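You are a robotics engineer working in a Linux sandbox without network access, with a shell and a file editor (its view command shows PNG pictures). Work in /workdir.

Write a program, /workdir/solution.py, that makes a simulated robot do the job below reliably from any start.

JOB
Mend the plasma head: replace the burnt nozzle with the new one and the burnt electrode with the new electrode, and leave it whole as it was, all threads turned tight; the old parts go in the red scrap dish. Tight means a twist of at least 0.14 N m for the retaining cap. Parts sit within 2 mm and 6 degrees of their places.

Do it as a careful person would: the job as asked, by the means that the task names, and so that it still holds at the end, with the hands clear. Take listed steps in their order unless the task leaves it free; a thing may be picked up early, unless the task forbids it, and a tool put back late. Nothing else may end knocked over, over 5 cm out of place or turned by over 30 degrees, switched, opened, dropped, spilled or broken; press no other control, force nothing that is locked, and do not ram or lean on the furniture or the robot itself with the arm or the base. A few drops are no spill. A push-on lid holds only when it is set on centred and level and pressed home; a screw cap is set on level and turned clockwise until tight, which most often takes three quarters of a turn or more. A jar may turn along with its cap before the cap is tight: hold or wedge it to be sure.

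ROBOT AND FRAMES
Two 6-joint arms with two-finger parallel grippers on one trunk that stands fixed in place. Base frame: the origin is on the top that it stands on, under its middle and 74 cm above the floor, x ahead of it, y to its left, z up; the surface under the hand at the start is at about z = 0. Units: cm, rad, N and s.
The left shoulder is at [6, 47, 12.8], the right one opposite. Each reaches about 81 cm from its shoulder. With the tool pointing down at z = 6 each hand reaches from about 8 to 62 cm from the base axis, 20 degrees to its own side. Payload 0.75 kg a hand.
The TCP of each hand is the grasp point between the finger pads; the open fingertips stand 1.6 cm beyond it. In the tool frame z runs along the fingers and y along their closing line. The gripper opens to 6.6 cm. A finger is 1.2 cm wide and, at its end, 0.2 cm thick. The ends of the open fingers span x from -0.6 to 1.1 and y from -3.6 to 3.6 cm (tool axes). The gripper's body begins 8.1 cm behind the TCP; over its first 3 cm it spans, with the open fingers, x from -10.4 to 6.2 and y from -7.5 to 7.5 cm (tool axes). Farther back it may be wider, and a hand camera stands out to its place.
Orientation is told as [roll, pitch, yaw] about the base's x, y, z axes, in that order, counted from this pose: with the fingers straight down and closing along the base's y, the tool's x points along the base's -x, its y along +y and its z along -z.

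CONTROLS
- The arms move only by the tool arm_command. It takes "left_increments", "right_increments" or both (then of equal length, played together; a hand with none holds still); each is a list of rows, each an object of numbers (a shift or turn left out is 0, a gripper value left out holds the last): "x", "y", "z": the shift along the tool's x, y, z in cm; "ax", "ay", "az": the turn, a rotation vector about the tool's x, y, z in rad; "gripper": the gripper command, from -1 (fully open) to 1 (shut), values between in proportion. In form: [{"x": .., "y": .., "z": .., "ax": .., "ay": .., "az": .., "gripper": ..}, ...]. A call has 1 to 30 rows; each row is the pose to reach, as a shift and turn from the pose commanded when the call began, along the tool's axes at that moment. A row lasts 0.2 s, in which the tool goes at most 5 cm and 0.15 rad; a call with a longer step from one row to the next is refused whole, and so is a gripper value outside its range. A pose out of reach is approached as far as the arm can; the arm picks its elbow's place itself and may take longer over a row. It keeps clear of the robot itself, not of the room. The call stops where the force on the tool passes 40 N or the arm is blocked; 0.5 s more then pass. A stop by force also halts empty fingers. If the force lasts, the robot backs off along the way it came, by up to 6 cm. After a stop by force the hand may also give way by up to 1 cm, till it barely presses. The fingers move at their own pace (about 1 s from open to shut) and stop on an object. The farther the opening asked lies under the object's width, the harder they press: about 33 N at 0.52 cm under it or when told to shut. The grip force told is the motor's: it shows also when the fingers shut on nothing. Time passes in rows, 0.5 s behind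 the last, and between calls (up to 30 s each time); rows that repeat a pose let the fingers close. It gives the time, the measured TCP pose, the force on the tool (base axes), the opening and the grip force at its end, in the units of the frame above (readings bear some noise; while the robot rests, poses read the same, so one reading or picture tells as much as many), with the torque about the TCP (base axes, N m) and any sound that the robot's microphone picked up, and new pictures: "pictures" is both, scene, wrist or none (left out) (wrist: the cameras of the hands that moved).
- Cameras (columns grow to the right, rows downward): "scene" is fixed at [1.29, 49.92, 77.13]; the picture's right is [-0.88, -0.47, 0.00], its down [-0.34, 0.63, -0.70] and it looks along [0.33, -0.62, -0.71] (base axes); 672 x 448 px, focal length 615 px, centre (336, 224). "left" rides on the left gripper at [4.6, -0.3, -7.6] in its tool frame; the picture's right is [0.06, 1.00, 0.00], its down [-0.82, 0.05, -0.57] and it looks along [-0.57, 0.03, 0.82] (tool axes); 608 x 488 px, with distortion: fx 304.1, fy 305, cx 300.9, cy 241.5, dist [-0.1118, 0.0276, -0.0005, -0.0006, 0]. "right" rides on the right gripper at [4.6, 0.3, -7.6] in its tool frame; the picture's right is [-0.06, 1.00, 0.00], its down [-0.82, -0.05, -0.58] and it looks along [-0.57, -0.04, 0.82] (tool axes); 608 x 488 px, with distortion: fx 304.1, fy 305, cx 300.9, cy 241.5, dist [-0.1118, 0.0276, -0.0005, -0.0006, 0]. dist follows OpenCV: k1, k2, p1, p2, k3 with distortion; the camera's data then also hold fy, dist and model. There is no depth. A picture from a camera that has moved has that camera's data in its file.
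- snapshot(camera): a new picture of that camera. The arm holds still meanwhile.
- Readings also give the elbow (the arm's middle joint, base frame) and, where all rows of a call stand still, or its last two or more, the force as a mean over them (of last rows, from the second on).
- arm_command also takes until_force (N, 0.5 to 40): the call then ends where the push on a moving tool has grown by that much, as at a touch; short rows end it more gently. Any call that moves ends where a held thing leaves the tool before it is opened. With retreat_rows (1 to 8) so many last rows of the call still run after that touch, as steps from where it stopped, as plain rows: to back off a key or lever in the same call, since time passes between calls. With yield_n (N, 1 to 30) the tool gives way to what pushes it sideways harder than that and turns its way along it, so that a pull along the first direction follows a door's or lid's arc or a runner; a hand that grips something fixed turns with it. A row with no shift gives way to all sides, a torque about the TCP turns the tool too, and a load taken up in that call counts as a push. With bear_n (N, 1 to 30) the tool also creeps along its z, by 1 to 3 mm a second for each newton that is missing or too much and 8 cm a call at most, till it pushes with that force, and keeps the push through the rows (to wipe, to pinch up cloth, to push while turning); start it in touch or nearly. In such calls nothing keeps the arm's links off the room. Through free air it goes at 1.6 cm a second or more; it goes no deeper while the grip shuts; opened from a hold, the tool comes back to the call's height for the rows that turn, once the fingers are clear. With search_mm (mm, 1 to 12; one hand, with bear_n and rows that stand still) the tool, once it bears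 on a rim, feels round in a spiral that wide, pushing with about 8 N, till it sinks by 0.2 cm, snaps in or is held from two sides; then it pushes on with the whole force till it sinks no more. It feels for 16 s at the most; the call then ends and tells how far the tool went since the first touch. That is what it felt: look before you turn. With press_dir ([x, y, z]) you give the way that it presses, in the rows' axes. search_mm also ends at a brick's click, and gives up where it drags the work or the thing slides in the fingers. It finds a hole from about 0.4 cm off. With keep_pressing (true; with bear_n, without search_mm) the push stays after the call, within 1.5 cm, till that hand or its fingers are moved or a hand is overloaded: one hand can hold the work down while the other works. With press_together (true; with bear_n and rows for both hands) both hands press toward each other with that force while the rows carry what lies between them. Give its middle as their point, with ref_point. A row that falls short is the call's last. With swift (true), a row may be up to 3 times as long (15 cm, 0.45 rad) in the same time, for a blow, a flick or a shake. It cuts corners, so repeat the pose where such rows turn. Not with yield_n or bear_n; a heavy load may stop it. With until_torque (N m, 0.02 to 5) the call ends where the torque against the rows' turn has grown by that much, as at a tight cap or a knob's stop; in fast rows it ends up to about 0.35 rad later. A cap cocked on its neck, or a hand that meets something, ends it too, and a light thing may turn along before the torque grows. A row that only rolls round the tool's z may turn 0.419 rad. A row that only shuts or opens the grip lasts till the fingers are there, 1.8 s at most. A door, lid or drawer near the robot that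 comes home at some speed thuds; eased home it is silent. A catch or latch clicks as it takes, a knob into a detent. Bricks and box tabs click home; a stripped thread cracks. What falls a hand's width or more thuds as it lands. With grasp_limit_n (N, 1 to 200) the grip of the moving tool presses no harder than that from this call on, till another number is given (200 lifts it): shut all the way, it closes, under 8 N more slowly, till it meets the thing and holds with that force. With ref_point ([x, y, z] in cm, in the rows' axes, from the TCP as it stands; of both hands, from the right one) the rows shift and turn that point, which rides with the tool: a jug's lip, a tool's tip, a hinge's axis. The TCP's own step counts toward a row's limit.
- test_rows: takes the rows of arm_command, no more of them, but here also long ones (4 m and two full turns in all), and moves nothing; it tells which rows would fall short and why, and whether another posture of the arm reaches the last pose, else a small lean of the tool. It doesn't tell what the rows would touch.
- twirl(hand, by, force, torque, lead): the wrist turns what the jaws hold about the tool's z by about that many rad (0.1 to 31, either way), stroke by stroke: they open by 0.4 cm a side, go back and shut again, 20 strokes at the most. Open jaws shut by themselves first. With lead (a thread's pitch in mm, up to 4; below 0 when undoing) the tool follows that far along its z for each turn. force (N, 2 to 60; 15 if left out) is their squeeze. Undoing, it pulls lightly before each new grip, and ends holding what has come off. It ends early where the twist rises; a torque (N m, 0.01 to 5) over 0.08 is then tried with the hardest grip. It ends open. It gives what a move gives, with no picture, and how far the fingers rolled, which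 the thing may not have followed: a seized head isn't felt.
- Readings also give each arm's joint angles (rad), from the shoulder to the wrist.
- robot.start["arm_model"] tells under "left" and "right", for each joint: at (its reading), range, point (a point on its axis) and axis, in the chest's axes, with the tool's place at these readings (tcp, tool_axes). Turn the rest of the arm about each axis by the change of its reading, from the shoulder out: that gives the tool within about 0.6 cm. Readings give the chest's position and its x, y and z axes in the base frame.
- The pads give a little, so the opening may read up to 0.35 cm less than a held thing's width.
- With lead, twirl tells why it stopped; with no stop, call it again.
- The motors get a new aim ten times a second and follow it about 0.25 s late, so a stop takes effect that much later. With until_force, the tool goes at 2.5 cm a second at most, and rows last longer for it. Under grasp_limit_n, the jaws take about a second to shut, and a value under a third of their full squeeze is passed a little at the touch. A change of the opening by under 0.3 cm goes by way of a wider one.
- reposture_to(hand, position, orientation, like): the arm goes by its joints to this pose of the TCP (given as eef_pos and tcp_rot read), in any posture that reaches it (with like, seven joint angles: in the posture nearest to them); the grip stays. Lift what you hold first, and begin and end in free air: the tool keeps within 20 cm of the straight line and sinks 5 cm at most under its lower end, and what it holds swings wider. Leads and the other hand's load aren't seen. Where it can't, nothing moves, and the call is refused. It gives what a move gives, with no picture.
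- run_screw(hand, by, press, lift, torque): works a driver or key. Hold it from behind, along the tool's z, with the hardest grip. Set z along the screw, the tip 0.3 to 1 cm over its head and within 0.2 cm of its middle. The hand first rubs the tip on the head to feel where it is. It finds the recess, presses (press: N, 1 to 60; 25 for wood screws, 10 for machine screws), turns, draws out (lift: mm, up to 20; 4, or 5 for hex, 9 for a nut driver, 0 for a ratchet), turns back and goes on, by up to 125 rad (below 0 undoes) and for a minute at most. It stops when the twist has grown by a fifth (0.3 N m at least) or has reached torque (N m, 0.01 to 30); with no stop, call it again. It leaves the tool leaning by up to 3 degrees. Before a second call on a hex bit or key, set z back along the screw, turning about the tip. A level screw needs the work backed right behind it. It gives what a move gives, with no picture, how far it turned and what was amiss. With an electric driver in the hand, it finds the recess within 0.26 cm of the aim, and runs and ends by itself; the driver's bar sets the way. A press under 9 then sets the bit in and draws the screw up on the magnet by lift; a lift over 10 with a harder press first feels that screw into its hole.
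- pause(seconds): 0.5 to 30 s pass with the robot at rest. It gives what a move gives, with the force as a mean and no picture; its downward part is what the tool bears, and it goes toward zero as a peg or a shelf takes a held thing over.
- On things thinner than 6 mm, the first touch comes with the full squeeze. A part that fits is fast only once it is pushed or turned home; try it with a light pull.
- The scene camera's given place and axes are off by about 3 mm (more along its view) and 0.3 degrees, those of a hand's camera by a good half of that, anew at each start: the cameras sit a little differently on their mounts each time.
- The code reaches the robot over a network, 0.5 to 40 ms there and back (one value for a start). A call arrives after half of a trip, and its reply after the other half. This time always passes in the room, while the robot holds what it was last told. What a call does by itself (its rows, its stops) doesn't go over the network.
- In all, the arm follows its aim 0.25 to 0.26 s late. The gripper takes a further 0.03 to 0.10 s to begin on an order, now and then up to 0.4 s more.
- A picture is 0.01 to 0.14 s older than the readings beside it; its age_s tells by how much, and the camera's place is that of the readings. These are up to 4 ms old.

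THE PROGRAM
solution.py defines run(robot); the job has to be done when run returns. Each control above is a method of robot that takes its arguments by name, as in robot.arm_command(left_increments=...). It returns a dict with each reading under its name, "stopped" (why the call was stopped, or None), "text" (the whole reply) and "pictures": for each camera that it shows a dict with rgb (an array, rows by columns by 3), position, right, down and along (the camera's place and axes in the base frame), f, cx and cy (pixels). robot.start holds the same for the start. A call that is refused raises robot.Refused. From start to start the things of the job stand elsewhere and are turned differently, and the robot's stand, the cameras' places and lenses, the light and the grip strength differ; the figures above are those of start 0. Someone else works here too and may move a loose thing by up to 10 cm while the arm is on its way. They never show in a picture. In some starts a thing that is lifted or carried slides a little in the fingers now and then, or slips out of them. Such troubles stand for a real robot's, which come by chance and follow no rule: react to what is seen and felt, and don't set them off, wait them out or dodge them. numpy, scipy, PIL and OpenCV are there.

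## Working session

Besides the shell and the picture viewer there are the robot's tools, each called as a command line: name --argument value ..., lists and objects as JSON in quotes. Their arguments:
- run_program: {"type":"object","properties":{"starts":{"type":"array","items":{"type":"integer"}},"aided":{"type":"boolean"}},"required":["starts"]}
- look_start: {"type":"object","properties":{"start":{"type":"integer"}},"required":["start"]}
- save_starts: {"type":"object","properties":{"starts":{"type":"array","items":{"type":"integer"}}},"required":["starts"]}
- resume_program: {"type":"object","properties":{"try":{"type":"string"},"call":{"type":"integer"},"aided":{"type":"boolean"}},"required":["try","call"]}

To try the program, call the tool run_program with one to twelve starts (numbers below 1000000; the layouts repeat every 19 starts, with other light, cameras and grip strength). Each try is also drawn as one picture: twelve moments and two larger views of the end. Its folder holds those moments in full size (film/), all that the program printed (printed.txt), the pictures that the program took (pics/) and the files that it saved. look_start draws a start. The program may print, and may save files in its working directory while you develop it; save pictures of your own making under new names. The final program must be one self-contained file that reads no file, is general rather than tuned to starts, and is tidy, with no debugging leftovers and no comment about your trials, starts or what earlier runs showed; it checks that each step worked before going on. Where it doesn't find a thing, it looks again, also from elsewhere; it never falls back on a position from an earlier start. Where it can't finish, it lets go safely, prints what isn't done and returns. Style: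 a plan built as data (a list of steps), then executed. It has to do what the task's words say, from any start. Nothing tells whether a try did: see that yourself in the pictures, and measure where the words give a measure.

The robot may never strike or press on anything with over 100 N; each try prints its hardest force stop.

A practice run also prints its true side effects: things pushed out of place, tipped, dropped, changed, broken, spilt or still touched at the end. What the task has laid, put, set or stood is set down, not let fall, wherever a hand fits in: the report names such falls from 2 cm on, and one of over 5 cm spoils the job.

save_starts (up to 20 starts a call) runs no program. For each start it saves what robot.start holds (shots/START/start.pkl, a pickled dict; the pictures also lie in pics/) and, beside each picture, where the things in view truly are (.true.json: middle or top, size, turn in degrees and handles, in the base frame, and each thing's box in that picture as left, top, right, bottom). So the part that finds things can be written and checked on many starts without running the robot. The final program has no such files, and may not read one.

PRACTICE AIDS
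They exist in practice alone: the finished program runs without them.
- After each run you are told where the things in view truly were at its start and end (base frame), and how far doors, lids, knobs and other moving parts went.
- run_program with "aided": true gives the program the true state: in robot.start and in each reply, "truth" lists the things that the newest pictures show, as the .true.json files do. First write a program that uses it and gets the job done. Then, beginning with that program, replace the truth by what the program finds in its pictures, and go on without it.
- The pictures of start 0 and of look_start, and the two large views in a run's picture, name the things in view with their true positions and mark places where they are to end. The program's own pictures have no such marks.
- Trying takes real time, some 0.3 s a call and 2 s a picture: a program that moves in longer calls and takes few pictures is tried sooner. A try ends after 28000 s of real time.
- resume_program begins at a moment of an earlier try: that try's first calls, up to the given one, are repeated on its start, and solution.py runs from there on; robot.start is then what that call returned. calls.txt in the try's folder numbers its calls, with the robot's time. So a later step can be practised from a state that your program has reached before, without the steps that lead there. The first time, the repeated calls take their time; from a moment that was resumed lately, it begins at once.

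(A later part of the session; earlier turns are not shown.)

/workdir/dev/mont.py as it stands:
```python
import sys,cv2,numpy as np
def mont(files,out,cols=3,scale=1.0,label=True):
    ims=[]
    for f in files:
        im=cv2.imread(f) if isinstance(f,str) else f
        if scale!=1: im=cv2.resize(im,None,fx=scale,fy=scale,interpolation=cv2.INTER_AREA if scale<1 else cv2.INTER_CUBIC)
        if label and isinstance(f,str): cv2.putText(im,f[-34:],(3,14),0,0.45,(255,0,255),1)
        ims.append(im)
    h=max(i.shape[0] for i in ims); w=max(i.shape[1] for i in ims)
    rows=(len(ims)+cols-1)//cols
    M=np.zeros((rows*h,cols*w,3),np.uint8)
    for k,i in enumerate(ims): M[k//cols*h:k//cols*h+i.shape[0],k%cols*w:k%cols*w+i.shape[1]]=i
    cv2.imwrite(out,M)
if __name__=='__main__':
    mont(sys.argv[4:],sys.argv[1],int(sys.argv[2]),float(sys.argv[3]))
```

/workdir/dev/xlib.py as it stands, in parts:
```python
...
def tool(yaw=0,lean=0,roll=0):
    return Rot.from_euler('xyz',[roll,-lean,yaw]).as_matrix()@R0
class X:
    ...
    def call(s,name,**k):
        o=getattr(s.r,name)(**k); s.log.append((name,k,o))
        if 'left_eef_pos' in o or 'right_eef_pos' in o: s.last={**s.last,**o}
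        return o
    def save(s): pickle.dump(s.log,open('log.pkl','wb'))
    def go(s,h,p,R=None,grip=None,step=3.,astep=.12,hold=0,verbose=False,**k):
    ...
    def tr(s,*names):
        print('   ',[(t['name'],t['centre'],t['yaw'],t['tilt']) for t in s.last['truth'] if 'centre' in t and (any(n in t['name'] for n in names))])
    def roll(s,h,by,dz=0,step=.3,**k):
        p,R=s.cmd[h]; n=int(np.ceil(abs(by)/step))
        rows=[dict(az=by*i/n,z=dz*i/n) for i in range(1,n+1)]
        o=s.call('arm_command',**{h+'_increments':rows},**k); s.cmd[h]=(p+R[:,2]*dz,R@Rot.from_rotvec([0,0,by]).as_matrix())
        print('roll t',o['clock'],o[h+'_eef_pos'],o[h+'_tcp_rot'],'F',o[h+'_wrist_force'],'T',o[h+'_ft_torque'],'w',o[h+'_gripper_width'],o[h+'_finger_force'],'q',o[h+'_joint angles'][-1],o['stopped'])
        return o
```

run_program --starts '[0]' --aided true

```text
start 0: the program ran to its end; ended at 50 s after 37 calls; force stops 0; side effects: none; picture: runs/004_start0/film.png
truly, at the start (base frame, cm): plasma head middle [30.6, -2.8, 5.6], turned -59.0 degrees; new electrode middle [34.3, -27.9, 2.8], turned -148.0 degrees; new nozzle middle [20.1, -20.7, 2.0], turned 42.0 degrees; retaining cap middle [30.6, -2.8, 12.3], turned -59.0 degrees; burnt nozzle middle [30.6, -2.8, 13.9], turned -59.0 degrees; red scrap dish top [30.1, 19.6, 0.4], turned -83.0 degrees; head leaflet middle [51.6, 8.1, 13.3], turned -92.0 degrees; red scrap dish middle [30.1, 19.6, 1.4], turned -83.0 degrees; green spares tray middle [36.2, -28.0, 1.2], turned -94.0 degrees; die spring middle [12.0, 3.0, 1.1], turned -85.0 degrees; die spring middle [10.0, -31.0, 1.1], turned -99.0 degrees; insulating bush middle [22.0, 39.0, 1.3], turned -94.0 degrees
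truly, at the end (base frame, cm): plasma head middle [30.6, -2.8, 5.6], turned -59.0 degrees; new electrode middle [34.3, -27.9, 2.8], turned -148.0 degrees; new nozzle middle [20.1, -20.7, 2.0], turned 42.0 degrees; retaining cap middle [30.6, -2.8, 12.5], turned -91.0 degrees; burnt nozzle middle [30.6, -2.8, 13.9], turned -59.0 degrees; red scrap dish top [30.1, 19.6, 0.4], turned -83.0 degrees; red scrap dish middle [30.1, 19.6, 1.4], turned -83.0 degrees; die spring middle [12.0, 3.0, 1.1], turned -85.0 degrees; head leaflet middle [51.6, 8.1, 13.3], turned -92.0 degrees; green spares tray middle [36.2, -28.0, 1.2], turned -94.0 degrees; die spring middle [10.0, -31.0, 1.1], turned -99.0 degrees
09, -0.02, 0.01] w 6.59 0.1 q 1.503 None
right t 32.7 cmd [30.35 -2.45 12.78] err [-0.01 -0.05 -0.42] rot [-0.85  0.08  0.12] F [-5.2, -7.8, -0.3] w 4.86 None
    [('plasma head', [30.6, -2.8, 5.6], -59.0, 0), ('retaining cap', [30.6, -2.8, 12.4], -74.0, 0)]
roll t 34.1 [30.34, -2.49, 12.38] [-0.01, 0.009, 0.555] F [-1.9, -4.5, 0.2] T [0.04, -0.21, -0.05] w 4.86 23.4 q 0.517 None
    [('plasma head', [30.6, -2.8, 5.6], -59.0, 0), ('retaining cap', [30.6, -2.8, 12.4], -18.0, 0)]
roll t 35.4 [30.33, -2.48, 12.39] [0.002, 0.014, 1.551] F [-4.4, -6.7, 0.6] T [0.12, -0.4, -0.07] w 4.83 22.2 q -0.48 None
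    [('plasma head', [30.6, -2.8, 5.6], -59.0, 0), ('retaining cap', [30.6, -2.8, 12.4], 39.0, 0)]
roll t 36.7 [30.31, -2.48, 12.4] [0.014, 0.005, 2.55] F [-5.3, -8.3, -0.8] T [0.51, -0.43, -0.05] w 4.87 22.9 q -1.478 None
    [('plasma head', [30.6, -2.8, 5.6], -59.0, 0), ('retaining cap', [30.6, -2.8, 12.5], 96.0, 0)]
right t 38.2 cmd [30.35 -2.45 12.87] err [-0.01 -0.03 -0.44] rot [-0.7   0.18 -0.05] F [-3.3, -7.0, -3.5] w 6.63 None
    [('plasma head', [30.6, -2.8, 5.6], -59.0, 0), ('retaining cap', [30.6, -2.8, 12.5], 96.0, 0)]
roll t 40.8 [30.37, -2.46, 12.45] [-0.012, -0.004, -0.426] F [1.0, 2.1, 0.1] T [-0.06, 0.02, 0.02] w 6.63 0.0 q 1.497 None
right t 42.5 cmd [30.35 -2.45 12.87] err [ 0.01 -0.06 -0.42] rot [-0.8   0.18  0.06] F [-4.1, -3.9, -0.4] w 4.76 None
    [('plasma head', [30.6, -2.8, 5.6], -59.0, 0), ('retaining cap', [30.6, -2.8, 12.5], 96.0, 0)]
roll t 43.8 [30.36, -2.5, 12.46] [-0.011, 0.01, 0.548] F [-0.8, -0.8, 0.9] T [-0.14, -0.11, -0.04] w 4.76 22.5 q 0.524 None
    [('plasma head', [30.6, -2.8, 5.6], -59.0, 0), ('retaining cap', [30.6, -2.8, 12.5], 153.0, 0)]
roll t 45.1 [30.34, -2.49, 12.47] [0.004, 0.014, 1.548] F [-1.9, -3.0, 0.0] T [0.05, -0.38, -0.07] w 4.75 22.1 q -0.476 None
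    [('plasma head', [30.6, -2.8, 5.6], -59.0, 0), ('retaining cap', [30.6, -2.8, 12.5], -149.0, 0)]
roll t 46.4 [30.32, -2.49, 12.47] [0.014, 0.005, 2.552] F [-5.2, -9.3, -0.2] T [0.69, -0.5, -0.04] w 4.76 22.9 q -1.48 None
    [('plasma head', [30.6, -2.8, 5.6], -59.0, 0), ('retaining cap', [30.6, -2.8, 12.5], -92.0, 0)]
right t 47.8 cmd [30.35 -2.45 12.96] err [-0.01 -0.01 -0.42] rot [-0.73  0.14 -0.11] F [-4.2, -7.4, -3.4] w 6.55 None
    [('plasma head', [30.6, -2.8, 5.6], -59.0, 0), ('retaining cap', [30.6, -2.8, 12.5], -91.0, 0)]
roll t 50.3 [30.38, -2.44, 12.59] [-0.01, -0.005, -0.425] F [-0.5, -0.6, 0.1] T [-0.1, 0.09, 0.01] w 6.55 0.1 q 1.497 None
```

```bash
cd /workdir; cat runs/004_start0/printed.txt
```

```text
left t 2.1 cmd [22. 28. 28.] err [ 0.09 -0.33  0.02] rot [-0.4  -0.06 -0.11] F [3.6, -6.5, 5.1] w 6.6 None
left t 4.7 cmd [20. 12. 16.] err [0.18 0.04 0.82] rot [-0.87 -0.46  0.58] F [1.4, -1.3, 5.1] w 6.6 None
right t 7.6 cmd [30.35 -2.45 20.  ] err [ 0.22 -0.27  0.29] rot [-0.14 -0.25 -0.51] F [-7.9, -13.6, -6.2] w 6.59 None
right t 9.7 cmd [30.35 -2.45 12.6 ] err [ 0.21 -0.09 -0.32] rot [-0.69  0.06 -0.28] F [4.6, 7.5, 2.3] w 6.59 None
roll t 11.2 [30.52, -2.5, 12.16] [-0.01, -0.003, -0.429] F [1.3, 2.5, 1.1] T [-0.21, 0.12, -0.01] w 6.59 0.1 q 1.497 None
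right t 13.2 cmd [30.35 -2.45 12.6 ] err [ 0.1  -0.13 -0.43] rot [-0.95  0.13 -0.17] F [-3.2, -6.8, 0.5] w 4.78 None
    [('plasma head', [30.6, -2.8, 5.6], -59.0, 0), ('retaining cap', [30.6, -2.8, 12.3], -59.0, 0)]
roll t 14.5 [30.46, -2.43, 12.15] [-0.007, 0.006, 0.548] F [4.0, 7.3, 3.6] T [-0.34, 0.0, -0.02] w 4.78 22.4 q 0.522 None
    [('plasma head', [30.6, -2.8, 5.6], -59.0, 0), ('retaining cap', [30.6, -2.8, 12.3], -2.0, 0)]
roll t 15.9 [30.33, -2.39, 12.22] [-0.002, 0.01, 1.557] F [0.2, 2.9, 0.8] T [-0.14, -0.31, -0.09] w 4.77 22.3 q -0.483 None
    [('plasma head', [30.6, -2.8, 5.6], -59.0, 0), ('retaining cap', [30.6, -2.8, 12.3], 56.0, 0)]
roll t 17.2 [30.2, -2.43, 12.14] [0.014, 0.003, 2.554] F [-3.0, -5.1, -4.1] T [0.73, -0.6, -0.04] w 4.78 22.2 q -1.48 None
    [('plasma head', [30.6, -2.8, 5.6], -59.0, 0), ('retaining cap', [30.6, -2.8, 12.3], 112.0, 0)]
right t 18.6 cmd [30.35 -2.45 12.69] err [-0.13  0.03 -0.52] rot [-0.7   0.18  0.17] F [-2.4, -5.5, -3.6] w 6.57 None
    [('plasma head', [30.6, -2.8, 5.6], -59.0, 0), ('retaining cap', [30.6, -2.8, 12.3], 113.0, 0)]
roll t 21.1 [30.28, -2.41, 12.26] [-0.012, -0.003, -0.427] F [0.4, 1.5, 0.2] T [-0.02, 0.05, -0.01] w 6.57 0.0 q 1.501 None
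right t 23.0 cmd [30.35 -2.45 12.69] err [-0.12 -0.03 -0.44] rot [-0.9   0.23  0.06] F [-3.9, -3.6, 0.0] w 4.88 None
    [('plasma head', [30.6, -2.8, 5.6], -59.0, 0), ('retaining cap', [30.6, -2.8, 12.3], 113.0, 0)]
roll t 24.3 [30.27, -2.55, 12.27] [-0.012, 0.014, 0.55] F [-1.8, -1.4, 0.1] T [-0.12, 0.01, -0.03] w 4.83 22.7 q 0.522 None
    [('plasma head', [30.6, -2.8, 5.6], -59.0, 0), ('retaining cap', [30.6, -2.8, 12.3], 170.0, 0)]
roll t 25.6 [30.33, -2.59, 12.3] [0.002, 0.019, 1.546] F [-5.4, -9.1, 0.3] T [0.2, -0.34, -0.07] w 4.83 22.4 q -0.475 None
    [('plasma head', [30.6, -2.8, 5.6], -59.0, 0), ('retaining cap', [30.6, -2.8, 12.4], -133.0, 0)]
roll t 26.9 [30.4, -2.54, 12.33] [0.014, 0.01, 2.548] F [-0.6, -2.6, -0.3] T [0.29, -0.12, -0.06] w 4.83 22.8 q -1.477 None
    [('plasma head', [30.6, -2.8, 5.6], -59.0, 0), ('retaining cap', [30.6, -2.8, 12.4], -75.0, 0)]
right t 28.3 cmd [30.35 -2.45 12.78] err [ 0.01  0.02 -0.46] rot [-0.64  0.08 -0.34] F [1.6, 3.9, 1.1] w 6.59 None
    [('plasma head', [30.6, -2.8, 5.6], -59.0, 0), ('retaining cap', [30.6, -2.8, 12.4], -74.0, 0)]
roll t 30.8 [30.38, -2.43, 12.34] [-0.011, -0.005, -0.429] F [-2.6, -3.6, -2.2] T [0.09, -0.02, 0.01] w 6.59 0.1 q 1.503 None
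right t 32.7 cmd [30.35 -2.45 12.78] err [-0.01 -0.05 -0.42] rot [-0.85  0.08  0.12] F [-5.2, -7.8, -0.3] w 4.86 None
    [('plasma head', [30.6, -2.8, 5.6], -59.0, 0), ('retaining cap', [30.6, -2.8, 12.4], -74.0, 0)]
roll t 34.1 [30.34, -2.49, 12.38] [-0.01, 0.009, 0.555] F [-1.9, -4.5, 0.2] T [0.04, -0.21, -0.05] w 4.86 23.4 q 0.517 None
    [('plasma head', [30.6, -2.8, 5.6], -59.0, 0), ('retaining cap', [30.6, -2.8, 12.4], -18.0, 0)]
roll t 35.4 [30.33, -2.48, 12.39] [0.002, 0.014, 1.551] F [-4.4, -6.7, 0.6] T [0.12, -0.4, -0.07] w 4.83 22.2 q -0.48 None
    [('plasma head', [30.6, -2.8, 5.6], -59.0, 0), ('retaining cap', [30.6, -2.8, 12.4], 39.0, 0)]
roll t 36.7 [30.31, -2.48, 12.4] [0.014, 0.005, 2.55] F [-5.3, -8.3, -0.8] T [0.51, -0.43, -0.05] w 4.87 22.9 q -1.478 None
    [('plasma head', [30.6, -2.8, 5.6], -59.0, 0), ('retaining cap', [30.6, -2.8, 12.5], 96.0, 0)]
right t 38.2 cmd [30.35 -2.45 12.87] err [-0.01 -0.03 -0.44] rot [-0.7   0.18 -0.05] F [-3.3, -7.0, -3.5] w 6.63 None
    [('plasma head', [30.6, -2.8, 5.6], -59.0, 0), ('retaining cap', [30.6, -2.8, 12.5], 96.0, 0)]
roll t 40.8 [30.37, -2.46, 12.45] [-0.012, -0.004, -0.426] F [1.0, 2.1, 0.1] T [-0.06, 0.02, 0.02] w 6.63 0.0 q 1.497 None
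right t 42.5 cmd [30.35 -2.45 12.87] err [ 0.01 -0.06 -0.42] rot [-0.8   0.18  0.06] F [-4.1, -3.9, -0.4] w 4.76 None
    [('plasma head', [30.6, -2.8, 5.6], -59.0, 0), ('retaining cap', [30.6, -2.8, 12.5], 96.0, 0)]
roll t 43.8 [30.36, -2.5, 12.46] [-0.011, 0.01, 0.548] F [-0.8, -0.8, 0.9] T [-0.14, -0.11, -0.04] w 4.76 22.5 q 0.524 None
    [('plasma head', [30.6, -2.8, 5.6], -59.0, 0), ('retaining cap', [30.6, -2.8, 12.5], 153.0, 0)]
roll t 45.1 [30.34, -2.49, 12.47] [0.004, 0.014, 1.548] F [-1.9, -3.0, 0.0] T [0.05, -0.38, -0.07] w 4.75 22.1 q -0.476 None
    [('plasma head', [30.6, -2.8, 5.6], -59.0, 0), ('retaining cap', [30.6, -2.8, 12.5], -149.0, 0)]
roll t 46.4 [30.32, -2.49, 12.47] [0.014, 0.005, 2.552] F [-5.2, -9.3, -0.2] T [0.69, -0.5, -0.04] w 4.76 22.9 q -1.48 None
    [('plasma head', [30.6, -2.8, 5.6], -59.0, 0), ('retaining cap', [30.6, -2.8, 12.5], -92.0, 0)]
right t 47.8 cmd [30.35 -2.45 12.96] err [-0.01 -0.01 -0.42] rot [-0.73  0.14 -0.11] F [-4.2, -7.4, -3.4] w 6.55 None
    [('plasma head', [30.6, -2.8, 5.6], -59.0, 0), ('retaining cap', [30.6, -2.8, 12.5], -91.0, 0)]
roll t 50.3 [30.38, -2.44, 12.59] [-0.01, -0.005, -0.425] F [-0.5, -0.6, 0.1] T [-0.1, 0.09, 0.01] w 6.55 0.1 q 1.497 None
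```

```bash
cd /workdir; sed -i 's|        o=getattr(s.r,name)(\*\*k); s.log.append((name,k,o))|        t=time.time(); o=getattr(s.r,name)(**k); o["wall"]=time.time()-t; s.log.append((name,k,o))|' dev/xlib.py
cat > dev/e2.py <<'E'
def run(robot):
    x=X(robot)
    H=np.array([30.6,-2.8,0])
    try:
        az=np.arctan2(H[1]+47,H[0]-6)
        x.cmd['right']=(np.array([30.35,-2.45,12.96]),tool(az-1.5,0))
        x.call('snapshot',camera='right')
        for k in range(5):
            x.go('right',x.cmd['right'][0],grip=1,hold=2,grasp_limit_n=25); x.tr('cap','plasma')
            for j in range(3):
                x.roll('right',-1.0,dz=-.03); x.tr('cap','plasma')
            p=x.cmd['right'][0].copy()
            x.go('right',p+[0,0,1.],step=.25); x.tr('cap','plasma')
            cap=[t for t in x.last['truth'] if 'cap' in t['name'] and 'scrap' not in t['name']][0]
            pl=[t for t in x.last['truth'] if 'plasma' in t['name']][0]
            if cap['centre'][2]>12.95: break
            x.go('right',p,step=.5); x.tr('cap','plasma')
            x.go('right',x.cmd['right'][0],grip=-1,hold=2); x.tr('cap','plasma')
            x.roll('right',3.0)
        x.call('snapshot',camera='right');x.call('snapshot',camera='left')
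    finally:
        x.save(); print([(n,round(o.get('wall',0),1)) for n,k,o in x.log])
E
cat dev/xlib.py dev/e2.py > solution.py
```

```text
(no output)
```

resume_program --try "004_start0" --call 37 --aided true

```text
start 0: the program ran to its end; ended at 82 s after 24 calls; force stops 0; side effects: ts cap is still touched; picture: runs/005_start0/film.png
truly, at the start (base frame, cm): plasma head middle [30.6, -2.8, 5.6], turned -59.0 degrees; new electrode middle [34.3, -27.9, 2.8], turned -148.0 degrees; new nozzle middle [20.1, -20.7, 2.0], turned 42.0 degrees; retaining cap middle [30.6, -2.8, 12.3], turned -59.0 degrees; burnt nozzle middle [30.6, -2.8, 13.9], turned -59.0 degrees; red scrap dish top [30.1, 19.6, 0.4], turned -83.0 degrees; head leaflet middle [51.6, 8.1, 13.3], turned -92.0 degrees; red scrap dish middle [30.1, 19.6, 1.4], turned -83.0 degrees; green spares tray middle [36.2, -28.0, 1.2], turned -94.0 degrees; die spring middle [12.0, 3.0, 1.1], turned -85.0 degrees; die spring middle [10.0, -31.0, 1.1], turned -99.0 degrees; insulating bush middle [22.0, 39.0, 1.3], turned -94.0 degrees
truly, at the end (base frame, cm): plasma head middle [30.6, -2.8, 5.6], turned -58.0 degrees; new electrode middle [34.3, -27.9, 2.8], turned -148.0 degrees; new nozzle middle [20.1, -20.7, 2.0], turned 42.0 degrees; retaining cap middle [30.7, -2.7, 13.5], turned 61.0 degrees; burnt nozzle middle [30.7, -2.7, 14.0], turned -58.0 degrees; red scrap dish top [30.1, 19.6, 0.4], turned -83.0 degrees; red scrap dish middle [30.1, 19.6, 1.4], turned -83.0 degrees; die spring middle [12.0, 3.0, 1.1], turned -85.0 degrees; head leaflet middle [51.6, 8.1, 13.3], turned -92.0 degrees; green spares tray middle [36.2, -28.0, 1.2], turned -94.0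 degrees; insulating bush middle [22.0, 39.0, 1.3], turned -94.0 degrees; die spring middle [10.0, -31.0, 1.1], turned -99.0 degrees
sma head', [30.6, -2.8, 5.6], -58.0, 0), ('retaining cap', [30.6, -2.8, 12.7], -111.0, 0)]
right t 69.3 cmd [30.35 -2.45 14.14] err [-0.08 -0.1  -1.45] rot [-1.34  0.67  0.12] F [-6.3, -11.0, -18.1] w 4.82 None
    [('plasma head', [30.6, -2.8, 5.6], -58.0, 0), ('retaining cap', [30.6, -2.8, 12.7], -111.0, 0)]
right t 70.4 cmd [30.35 -2.45 13.14] err [-0.07 -0.09 -0.45] rot [-1.21  0.65  0.12] F [3.2, 8.4, 8.5] w 4.78 None
    [('plasma head', [30.6, -2.8, 5.6], -58.0, 0), ('retaining cap', [30.6, -2.8, 12.7], -111.0, 0)]
right t 71.7 cmd [30.35 -2.45 13.14] err [ 0.13  0.1  -0.46] rot [-0.68  0.1   0.17] F [4.5, 8.0, 2.3] w 6.59 None
    [('plasma head', [30.6, -2.8, 5.6], -58.0, 0), ('retaining cap', [30.6, -2.8, 12.7], -111.0, 0)]
roll t 74.2 [30.48, -2.4, 12.64] [-0.012, -0.005, -0.426] F [1.5, 0.7, -1.3] T [0.05, -0.05, 0.01] w 6.59 0.1 q 1.496 None
right t 76.0 cmd [30.35 -2.45 13.14] err [ 0.05 -0.13 -0.52] rot [-1.32  0.3   0.06] F [2.5, 3.9, 4.4] w 4.84 None
    [('plasma head', [30.6, -2.8, 5.6], -58.0, 0), ('retaining cap', [30.6, -2.8, 12.7], -111.0, 0)]
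roll t 77.3 [30.38, -2.51, 12.61] [-0.01, 0.011, 0.557] F [-0.9, -1.3, 0.1] T [0.05, 0.01, -0.02] w 4.83 22.3 q 0.515 None
    [('plasma head', [30.6, -2.8, 5.6], -58.0, 0), ('retaining cap', [30.6, -2.8, 12.7], -54.0, 0)]
roll t 78.6 [30.33, -2.46, 12.64] [0.005, 0.012, 1.555] F [0.8, 1.1, 0.9] T [-0.01, -0.18, -0.01] w 4.83 22.0 q -0.485 None
    [('plasma head', [30.6, -2.8, 5.6], -58.0, 0), ('retaining cap', [30.6, -2.8, 12.8], 4.0, 2)]
roll t 80.0 [30.24, -2.46, 12.7] [0.016, 0.002, 2.557] F [2.6, 6.6, 5.3] T [-0.19, 0.11, -0.08] w 4.83 22.6 q -1.484 None
    [('plasma head', [30.6, -2.8, 5.6], -58.0, 0), ('retaining cap', [30.6, -2.7, 12.8], 61.0, 3)]
right t 81.5 cmd [30.35 -2.45 14.23] err [-0.06  0.03 -0.9 ] rot [-0.76  0.3  -0.23] F [-4.1, -5.6, -5.9] w 4.82 None
    [('plasma head', [30.6, -2.8, 5.6], -58.0, 0), ('retaining cap', [30.7, -2.7, 13.5], 61.0, 3)]
[('start', 0), ('snapshot', 1.5), ('arm_command', 2.7), ('arm_command', 2.7), ('arm_command', 3.4), ('arm_command', 2.7), ('arm_command', 2.8), ('arm_command', 2.1), ('arm_command', 1.3), ('arm_command', 2.7), ('arm_command', 3.1), ('arm_command', 2.8), ('arm_command', 2.9), ('arm_command', 2.2), ('arm_command', 2.2), ('arm_command', 1.7), ('arm_command', 1.6), ('arm_command', 1.7), ('arm_command', 2.0), ('arm_command', 3.2), ('arm_command', 2.5), ('arm_command', 3.0), ('arm_command', 3.5), ('snapshot', 1.7), ('snapshot', 1.2)]
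```

```bash
cd /workdir; ls runs; cat runs/005*/printed.txt
```

```text
002_start0
003_start0
004_start0
005_start0
right t 52.1 cmd [30.35 -2.45 12.96] err [-0.01 -0.06 -0.4 ] rot [-0.85  0.08  0.12] F [-3.8, -6.9, 0.7] w 4.87 None
    [('plasma head', [30.6, -2.8, 5.6], -59.0, 0), ('retaining cap', [30.6, -2.8, 12.5], -91.0, 0)]
roll t 53.4 [30.35, -2.5, 12.57] [-0.01, 0.009, 0.552] F [2.3, 4.8, 2.5] T [-0.36, 0.01, -0.08] w 4.87 22.4 q 0.52 None
    [('plasma head', [30.6, -2.8, 5.6], -59.0, 0), ('retaining cap', [30.6, -2.8, 12.6], -34.0, 0)]
roll t 54.7 [30.33, -2.49, 12.58] [0.002, 0.014, 1.553] F [-0.7, 0.1, -0.6] T [-0.06, -0.25, -0.04] w 4.85 22.5 q -0.482 None
    [('plasma head', [30.6, -2.8, 5.6], -59.0, 0), ('retaining cap', [30.6, -2.8, 12.6], 23.0, 0)]
roll t 56.0 [30.31, -2.49, 12.58] [0.014, 0.005, 2.552] F [-2.4, -3.9, -1.7] T [0.57, -0.45, -0.06] w 4.83 22.7 q -1.478 None
    [('plasma head', [30.6, -2.8, 5.6], -59.0, 0), ('retaining cap', [30.6, -2.8, 12.6], 80.0, 0)]
right t 57.3 cmd [30.35 -2.45 14.05] err [-0.06 -0.07 -1.43] rot [-1.26  0.48 -0.11] F [-7.7, -11.7, -19.7] w 4.83 None
    [('plasma head', [30.6, -2.8, 5.6], -58.0, 0), ('retaining cap', [30.6, -2.8, 12.6], 81.0, 0)]
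right t 58.2 cmd [30.35 -2.45 13.05] err [-0.07 -0.08 -0.43] rot [-1.23  0.53 -0.11] F [4.3, 8.9, 7.8] w 4.83 None
    [('plasma head', [30.6, -2.8, 5.6], -58.0, 0), ('retaining cap', [30.6, -2.8, 12.6], 81.0, 0)]
right t 59.6 cmd [30.35 -2.45 13.05] err [ 0.04  0.02 -0.43] rot [-0.89  0.1  -0.11] F [1.9, 4.5, 0.4] w 6.53 None
    [('plasma head', [30.6, -2.8, 5.6], -58.0, 0), ('retaining cap', [30.6, -2.8, 12.6], 81.0, 0)]
roll t 62.1 [30.37, -2.38, 12.47] [-0.012, -0.003, -0.426] F [3.8, 6.4, 1.3] T [-0.07, 0.0, -0.02] w 6.53 0.0 q 1.497 None
right t 63.8 cmd [30.35 -2.45 13.05] err [-0.07 -0.1  -0.62] rot [-1.19  0.3   0.17] F [0.9, 1.3, 0.9] w 4.82 None
    [('plasma head', [30.6, -2.8, 5.6], -58.0, 0), ('retaining cap', [30.6, -2.8, 12.6], 81.0, 0)]
roll t 65.1 [30.29, -2.56, 12.43] [-0.014, 0.014, 0.552] F [1.7, 5.1, 3.5] T [-0.11, 0.21, -0.07] w 4.81 21.7 q 0.52 None
    [('plasma head', [30.6, -2.8, 5.6], -58.0, 0), ('retaining cap', [30.6, -2.8, 12.6], 137.0, 0)]
roll t 66.4 [30.3, -2.54, 12.46] [0.002, 0.021, 1.548] F [0.0, 0.5, -0.2] T [-0.17, 0.0, -0.07] w 4.8 20.5 q -0.475 None
    [('plasma head', [30.6, -2.8, 5.6], -58.0, 0), ('retaining cap', [30.6, -2.8, 12.7], -167.0, 0)]
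roll t 67.8 [30.27, -2.53, 12.46] [0.019, 0.007, 2.555] F [1.3, 2.9, -0.6] T [0.12, -0.31, -0.03] w 4.79 20.7 q -1.482 None
    [('plasma head', [30.6, -2.8, 5.6], -58.0, 0), ('retaining cap', [30.6, -2.8, 12.7], -111.0, 0)]
right t 69.3 cmd [30.35 -2.45 14.14] err [-0.08 -0.1  -1.45] rot [-1.34  0.67  0.12] F [-6.3, -11.0, -18.1] w 4.82 None
    [('plasma head', [30.6, -2.8, 5.6], -58.0, 0), ('retaining cap', [30.6, -2.8, 12.7], -111.0, 0)]
right t 70.4 cmd [30.35 -2.45 13.14] err [-0.07 -0.09 -0.45] rot [-1.21  0.65  0.12] F [3.2, 8.4, 8.5] w 4.78 None
    [('plasma head', [30.6, -2.8, 5.6], -58.0, 0), ('retaining cap', [30.6, -2.8, 12.7], -111.0, 0)]
right t 71.7 cmd [30.35 -2.45 13.14] err [ 0.13  0.1  -0.46] rot [-0.68  0.1   0.17] F [4.5, 8.0, 2.3] w 6.59 None
    [('plasma head', [30.6, -2.8, 5.6], -58.0, 0), ('retaining cap', [30.6, -2.8, 12.7], -111.0, 0)]
roll t 74.2 [30.48, -2.4, 12.64] [-0.012, -0.005, -0.426] F [1.5, 0.7, -1.3] T [0.05, -0.05, 0.01] w 6.59 0.1 q 1.496 None
right t 76.0 cmd [30.35 -2.45 13.14] err [ 0.05 -0.13 -0.52] rot [-1.32  0.3   0.06] F [2.5, 3.9, 4.4] w 4.84 None
    [('plasma head', [30.6, -2.8, 5.6], -58.0, 0), ('retaining cap', [30.6, -2.8, 12.7], -111.0, 0)]
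roll t 77.3 [30.38, -2.51, 12.61] [-0.01, 0.011, 0.557] F [-0.9, -1.3, 0.1] T [0.05, 0.01, -0.02] w 4.83 22.3 q 0.515 None
    [('plasma head', [30.6, -2.8, 5.6], -58.0, 0), ('retaining cap', [30.6, -2.8, 12.7], -54.0, 0)]
roll t 78.6 [30.33, -2.46, 12.64] [0.005, 0.012, 1.555] F [0.8, 1.1, 0.9] T [-0.01, -0.18, -0.01] w 4.83 22.0 q -0.485 None
    [('plasma head', [30.6, -2.8, 5.6], -58.0, 0), ('retaining cap', [30.6, -2.8, 12.8], 4.0, 2)]
roll t 80.0 [30.24, -2.46, 12.7] [0.016, 0.002, 2.557] F [2.6, 6.6, 5.3] T [-0.19, 0.11, -0.08] w 4.83 22.6 q -1.484 None
    [('plasma head', [30.6, -2.8, 5.6], -58.0, 0), ('retaining cap', [30.6, -2.7, 12.8], 61.0, 3)]
right t 81.5 cmd [30.35 -2.45 14.23] err [-0.06  0.03 -0.9 ] rot [-0.76  0.3  -0.23] F [-4.1, -5.6, -5.9] w 4.82 None
    [('plasma head', [30.6, -2.8, 5.6], -58.0, 0), ('retaining cap', [30.7, -2.7, 13.5], 61.0, 3)]
[('start', 0), ('snapshot', 1.5), ('arm_command', 2.7), ('arm_command', 2.7), ('arm_command', 3.4), ('arm_command', 2.7), ('arm_command', 2.8), ('arm_command', 2.1), ('arm_command', 1.3), ('arm_command', 2.7), ('arm_command', 3.1), ('arm_command', 2.8), ('arm_command', 2.9), ('arm_command', 2.2), ('arm_command', 2.2), ('arm_command', 1.7), ('arm_command', 1.6), ('arm_command', 1.7), ('arm_command', 2.0), ('arm_command', 3.2), ('arm_command', 2.5), ('arm_command', 3.0), ('arm_command', 3.5), ('snapshot', 1.7), ('snapshot', 1.2)]
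```

```bash
cd /workdir; cat > dev/e2.py <<'E'
def run(robot):
    x=X(robot)
    H=np.array([30.6,-2.8,0])
    try:
        az=np.arctan2(H[1]+47,H[0]-6)
        u=np.array([np.cos(az),np.sin(az),0]); v=np.array([-u[1],u[0],0])
        x.cmd['right']=(np.array([30.35,-2.45,14.23]),tool(az+1.5,0))
        x.call('snapshot',camera='right')
        for z in (15.5,17,18.5,20):
            x.go('right',[30.3,-2.5,z],step=.5); x.tr('cap','plasma','burnt')
            if z in(17,20): x.call('snapshot',camera='right');x.call('snapshot',camera='left')
        x.roll('right',1.5)
        x.call('snapshot',camera='right')
        x.go('right',[20,-12,20]); x.go('right',[20,-12,5]); x.go('right',[20,-12,2.4],step=.4,pictures='wrist'); x.tr('cap')
        x.go('right',[20,-12,2.4],grip=-1,hold=2); x.tr('cap')
        x.go('right',[20,-12,9],pictures='wrist'); x.tr('cap')
        x.go('right',[18,-15,22])
        x.go('right',H+[0,0,19]-3*u,tool(az,0.4),pictures='wrist'); x.tr('burnt','swirl','electrode')
        x.go('right',H+[0,0,13]-5*u,tool(az,0.8),pictures='wrist')
        x.go('right',H+[0,0,19]-3*u,tool(az,0.4))
        H=np.array([30.35,-2.45,0])
        x.go('right',H+[0,0,19],tool(az,0),pictures='wrist',hold=3)
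        x.go('right',H+[0,0,15],grip=-.3,pictures='wrist',hold=3,step=1)
        x.call('snapshot',camera='left')
    finally:
        x.save()
E
cat dev/xlib.py dev/e2.py > solution.py
```

```text
(no output)
```

resume_program --try "005_start0" --call 61 --aided true

```text
start 0: the program ran to its end; ended at 105 s after 23 calls; force stops 0; side effects: none; picture: runs/006_start0/film.png
truly, at the start (base frame, cm): plasma head middle [30.6, -2.8, 5.6], turned -59.0 degrees; new electrode middle [34.3, -27.9, 2.8], turned -148.0 degrees; new nozzle middle [20.1, -20.7, 2.0], turned 42.0 degrees; retaining cap middle [30.6, -2.8, 12.3], turned -59.0 degrees; burnt nozzle middle [30.6, -2.8, 13.9], turned -59.0 degrees; red scrap dish top [30.1, 19.6, 0.4], turned -83.0 degrees; head leaflet middle [51.6, 8.1, 13.3], turned -92.0 degrees; red scrap dish middle [30.1, 19.6, 1.4], turned -83.0 degrees; green spares tray middle [36.2, -28.0, 1.2], turned -94.0 degrees; die spring middle [12.0, 3.0, 1.1], turned -85.0 degrees; die spring middle [10.0, -31.0, 1.1], turned -99.0 degrees; insulating bush middle [22.0, 39.0, 1.3], turned -94.0 degrees
truly, at the end (base frame, cm): plasma head middle [30.6, -2.8, 5.6], turned -58.0 degrees; swirl ring middle [30.6, -2.8, 11.4], turned -58.0 degrees; new electrode middle [34.3, -27.9, 2.8], turned -148.0 degrees; new nozzle middle [20.1, -20.7, 2.0], turned 42.0 degrees; retaining cap middle [20.2, -12.1, 2.2], turned -23.0 degrees; burnt nozzle middle [30.6, -2.8, 13.9], turned -58.0 degrees; red scrap dish top [30.1, 19.6, 0.4], turned -83.0 degrees; red scrap dish middle [30.1, 19.6, 1.4], turned -83.0 degrees; die spring middle [12.0, 3.0, 1.1], turned -85.0 degrees; head leaflet middle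 [51.6, 8.1, 13.3], turned -92.0 degrees; green spares tray middle [36.2, -28.0, 1.2], turned -94.0 degrees; die spring middle [10.0, -31.0, 1.1], turned -99.0 degrees
.9], -58.0, 0)]
right t 83.8 cmd [30.3 -2.5 17. ] err [-0.04  0.   -1.13] rot [-0.97  0.29 -0.23] F [-3.1, -5.5, -5.1] w 4.84 None
    [('plasma head', [30.6, -2.8, 5.6], -58.0, 0), ('retaining cap', [30.7, -2.8, 16.0], 61.0, 3), ('burnt nozzle', [30.6, -2.8, 13.9], -58.0, 0)]
right t 85.0 cmd [30.3 -2.5 18.5] err [-0.02  0.03 -0.61] rot [-0.65  0.15 -0.23] F [-4.4, -8.5, -6.1] w 4.84 None
    [('plasma head', [30.6, -2.8, 5.6], -58.0, 0), ('retaining cap', [30.6, -2.8, 18.0], 61.0, 3), ('burnt nozzle', [30.6, -2.8, 13.9], -58.0, 0)]
right t 86.1 cmd [30.3 -2.5 20. ] err [-0.11 -0.03 -0.21] rot [-0.19 -0.08 -0.23] F [-4.8, -10.6, -7.8] w 4.84 None
    [('plasma head', [30.6, -2.8, 5.6], -58.0, 0), ('retaining cap', [30.6, -2.8, 19.9], 61.0, 3), ('burnt nozzle', [30.6, -2.8, 13.9], -58.0, 0)]
roll t 87.7 [30.21, -2.57, 20.18] [-0.005, 0.0, 1.073] F [-8.3, -12.8, -6.8] T [-0.07, -0.02, -0.01] w 4.84 21.8 q 0.0 None
right t 89.2 cmd [ 20. -12.  20.] err [ 0.49  0.21 -0.57] rot [-1.1   0.15  0.01] F [5.0, 10.3, 0.8] w 4.84 None
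right t 90.7 cmd [ 20. -12.   5.] err [0.34 0.17 0.62] rot [ 0.69 -0.65  0.06] F [0.6, 1.5, 3.3] w 4.84 None
right t 92.6 cmd [ 20.  -12.    2.4] err [0.28 0.15 0.46] rot [ 0.72 -0.6   0.  ] F [0.8, 0.6, 2.5] w 4.84 None
    [('retaining cap', [20.5, -12.2, 3.0], -23.0, 1)]
right t 94.4 cmd [ 20.  -12.    2.4] err [0.28 0.15 0.46] rot [ 0.69 -0.65  0.06] F [-0.1, -0.9, -1.2] w 6.62 None
    [('retaining cap', [20.2, -12.1, 2.2], -23.0, 0)]
right t 95.5 cmd [ 20. -12.   9.] err [ 0.02 -0.4  -1.03] rot [-1.29 -0.07  0.07] F [0.5, 0.5, -4.9] w 6.62 None
    [('retaining cap', [20.2, -12.1, 2.2], -23.0, 0)]
right t 97.0 cmd [ 18. -15.  22.] err [ 0.26 -0.27 -1.02] rot [-1.44 -0.12  0.18] F [1.6, 0.5, -4.0] w 6.62 None
right t 98.5 cmd [29.14 -5.42 19.  ] err [-0.25 -0.36 -0.03] rot [-0.63 -0.32  0.16] F [-4.6, -7.6, -2.3] w 6.62 None
    [('swirl ring', [30.6, -2.8, 11.4], -58.0, 0), ('new electrode', [34.3, -27.9, 2.8], -148.0, 0), ('burnt nozzle', [30.6, -2.8, 13.9], -58.0, 0)]
right t 100.0 cmd [28.17 -7.17 13.  ] err [ 0.06  0.06 -0.72] rot [-1.33  0.32 -0.08] F [3.6, 8.9, -1.0] w 6.62 None
right t 101.3 cmd [29.14 -5.42 19.  ] err [-0.07 -0.22  0.09] rot [ 0.32 -0.48  0.18] F [-3.7, -8.3, -3.0] w 6.62 None
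right t 103.2 cmd [30.35 -2.45 19.  ] err [ 0.07 -0.11  0.27] rot [-0.04 -0.31  0.29] F [-6.8, -13.9, -5.5] w 6.62 None
right t 105.1 cmd [30.35 -2.45 15.  ] err [0.1  0.14 0.02] rot [-0.34 -0.14  0.  ] F [3.7, 6.9, 2.8] w 4.26 None
```

```bash
cd /workdir; tail -3 runs/005*/calls.txt; cat runs/006*/printed.txt;  python3 dev/mont.py view/a.png 3 1 $(ls runs/006_start0/pics/*.png | tail -n 12)
```

```text
59 81.5 s arm_command
60 81.5 s snapshot
61 81.5 s snapshot
right t 82.7 cmd [30.3 -2.5 15.5] err [-0.03 -0.01 -1.16] rot [-1.07  0.36 -0.23] F [-2.5, -4.1, -4.7] w 4.84 None
    [('plasma head', [30.6, -2.8, 5.6], -58.0, 0), ('retaining cap', [30.6, -2.8, 14.5], 61.0, 4), ('burnt nozzle', [30.6, -2.8, 13.9], -58.0, 0)]
right t 83.8 cmd [30.3 -2.5 17. ] err [-0.04  0.   -1.13] rot [-0.97  0.29 -0.23] F [-3.1, -5.5, -5.1] w 4.84 None
    [('plasma head', [30.6, -2.8, 5.6], -58.0, 0), ('retaining cap', [30.7, -2.8, 16.0], 61.0, 3), ('burnt nozzle', [30.6, -2.8, 13.9], -58.0, 0)]
right t 85.0 cmd [30.3 -2.5 18.5] err [-0.02  0.03 -0.61] rot [-0.65  0.15 -0.23] F [-4.4, -8.5, -6.1] w 4.84 None
    [('plasma head', [30.6, -2.8, 5.6], -58.0, 0), ('retaining cap', [30.6, -2.8, 18.0], 61.0, 3), ('burnt nozzle', [30.6, -2.8, 13.9], -58.0, 0)]
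right t 86.1 cmd [30.3 -2.5 20. ] err [-0.11 -0.03 -0.21] rot [-0.19 -0.08 -0.23] F [-4.8, -10.6, -7.8] w 4.84 None
    [('plasma head', [30.6, -2.8, 5.6], -58.0, 0), ('retaining cap', [30.6, -2.8, 19.9], 61.0, 3), ('burnt nozzle', [30.6, -2.8, 13.9], -58.0, 0)]
roll t 87.7 [30.21, -2.57, 20.18] [-0.005, 0.0, 1.073] F [-8.3, -12.8, -6.8] T [-0.07, -0.02, -0.01] w 4.84 21.8 q 0.0 None
right t 89.2 cmd [ 20. -12.  20.] err [ 0.49  0.21 -0.57] rot [-1.1   0.15  0.01] F [5.0, 10.3, 0.8] w 4.84 None
right t 90.7 cmd [ 20. -12.   5.] err [0.34 0.17 0.62] rot [ 0.69 -0.65  0.06] F [0.6, 1.5, 3.3] w 4.84 None
right t 92.6 cmd [ 20.  -12.    2.4] err [0.28 0.15 0.46] rot [ 0.72 -0.6   0.  ] F [0.8, 0.6, 2.5] w 4.84 None
    [('retaining cap', [20.5, -12.2, 3.0], -23.0, 1)]
right t 94.4 cmd [ 20.  -12.    2.4] err [0.28 0.15 0.46] rot [ 0.69 -0.65  0.06] F [-0.1, -0.9, -1.2] w 6.62 None
    [('retaining cap', [20.2, -12.1, 2.2], -23.0, 0)]
right t 95.5 cmd [ 20. -12.   9.] err [ 0.02 -0.4  -1.03] rot [-1.29 -0.07  0.07] F [0.5, 0.5, -4.9] w 6.62 None
    [('retaining cap', [20.2, -12.1, 2.2], -23.0, 0)]
right t 97.0 cmd [ 18. -15.  22.] err [ 0.26 -0.27 -1.02] rot [-1.44 -0.12  0.18] F [1.6, 0.5, -4.0] w 6.62 None
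right t 98.5 cmd [29.14 -5.42 19.  ] err [-0.25 -0.36 -0.03] rot [-0.63 -0.32  0.16] F [-4.6, -7.6, -2.3] w 6.62 None
    [('swirl ring', [30.6, -2.8, 11.4], -58.0, 0), ('new electrode', [34.3, -27.9, 2.8], -148.0, 0), ('burnt nozzle', [30.6, -2.8, 13.9], -58.0, 0)]
right t 100.0 cmd [28.17 -7.17 13.  ] err [ 0.06  0.06 -0.72] rot [-1.33  0.32 -0.08] F [3.6, 8.9, -1.0] w 6.62 None
right t 101.3 cmd [29.14 -5.42 19.  ] err [-0.07 -0.22  0.09] rot [ 0.32 -0.48  0.18] F [-3.7, -8.3, -3.0] w 6.62 None
right t 103.2 cmd [30.35 -2.45 19.  ] err [ 0.07 -0.11  0.27] rot [-0.04 -0.31  0.29] F [-6.8, -13.9, -5.5] w 6.62 None
right t 105.1 cmd [30.35 -2.45 15.  ] err [0.1  0.14 0.02] rot [-0.34 -0.14  0.  ] F [3.7, 6.9, 2.8] w 4.26 None
```

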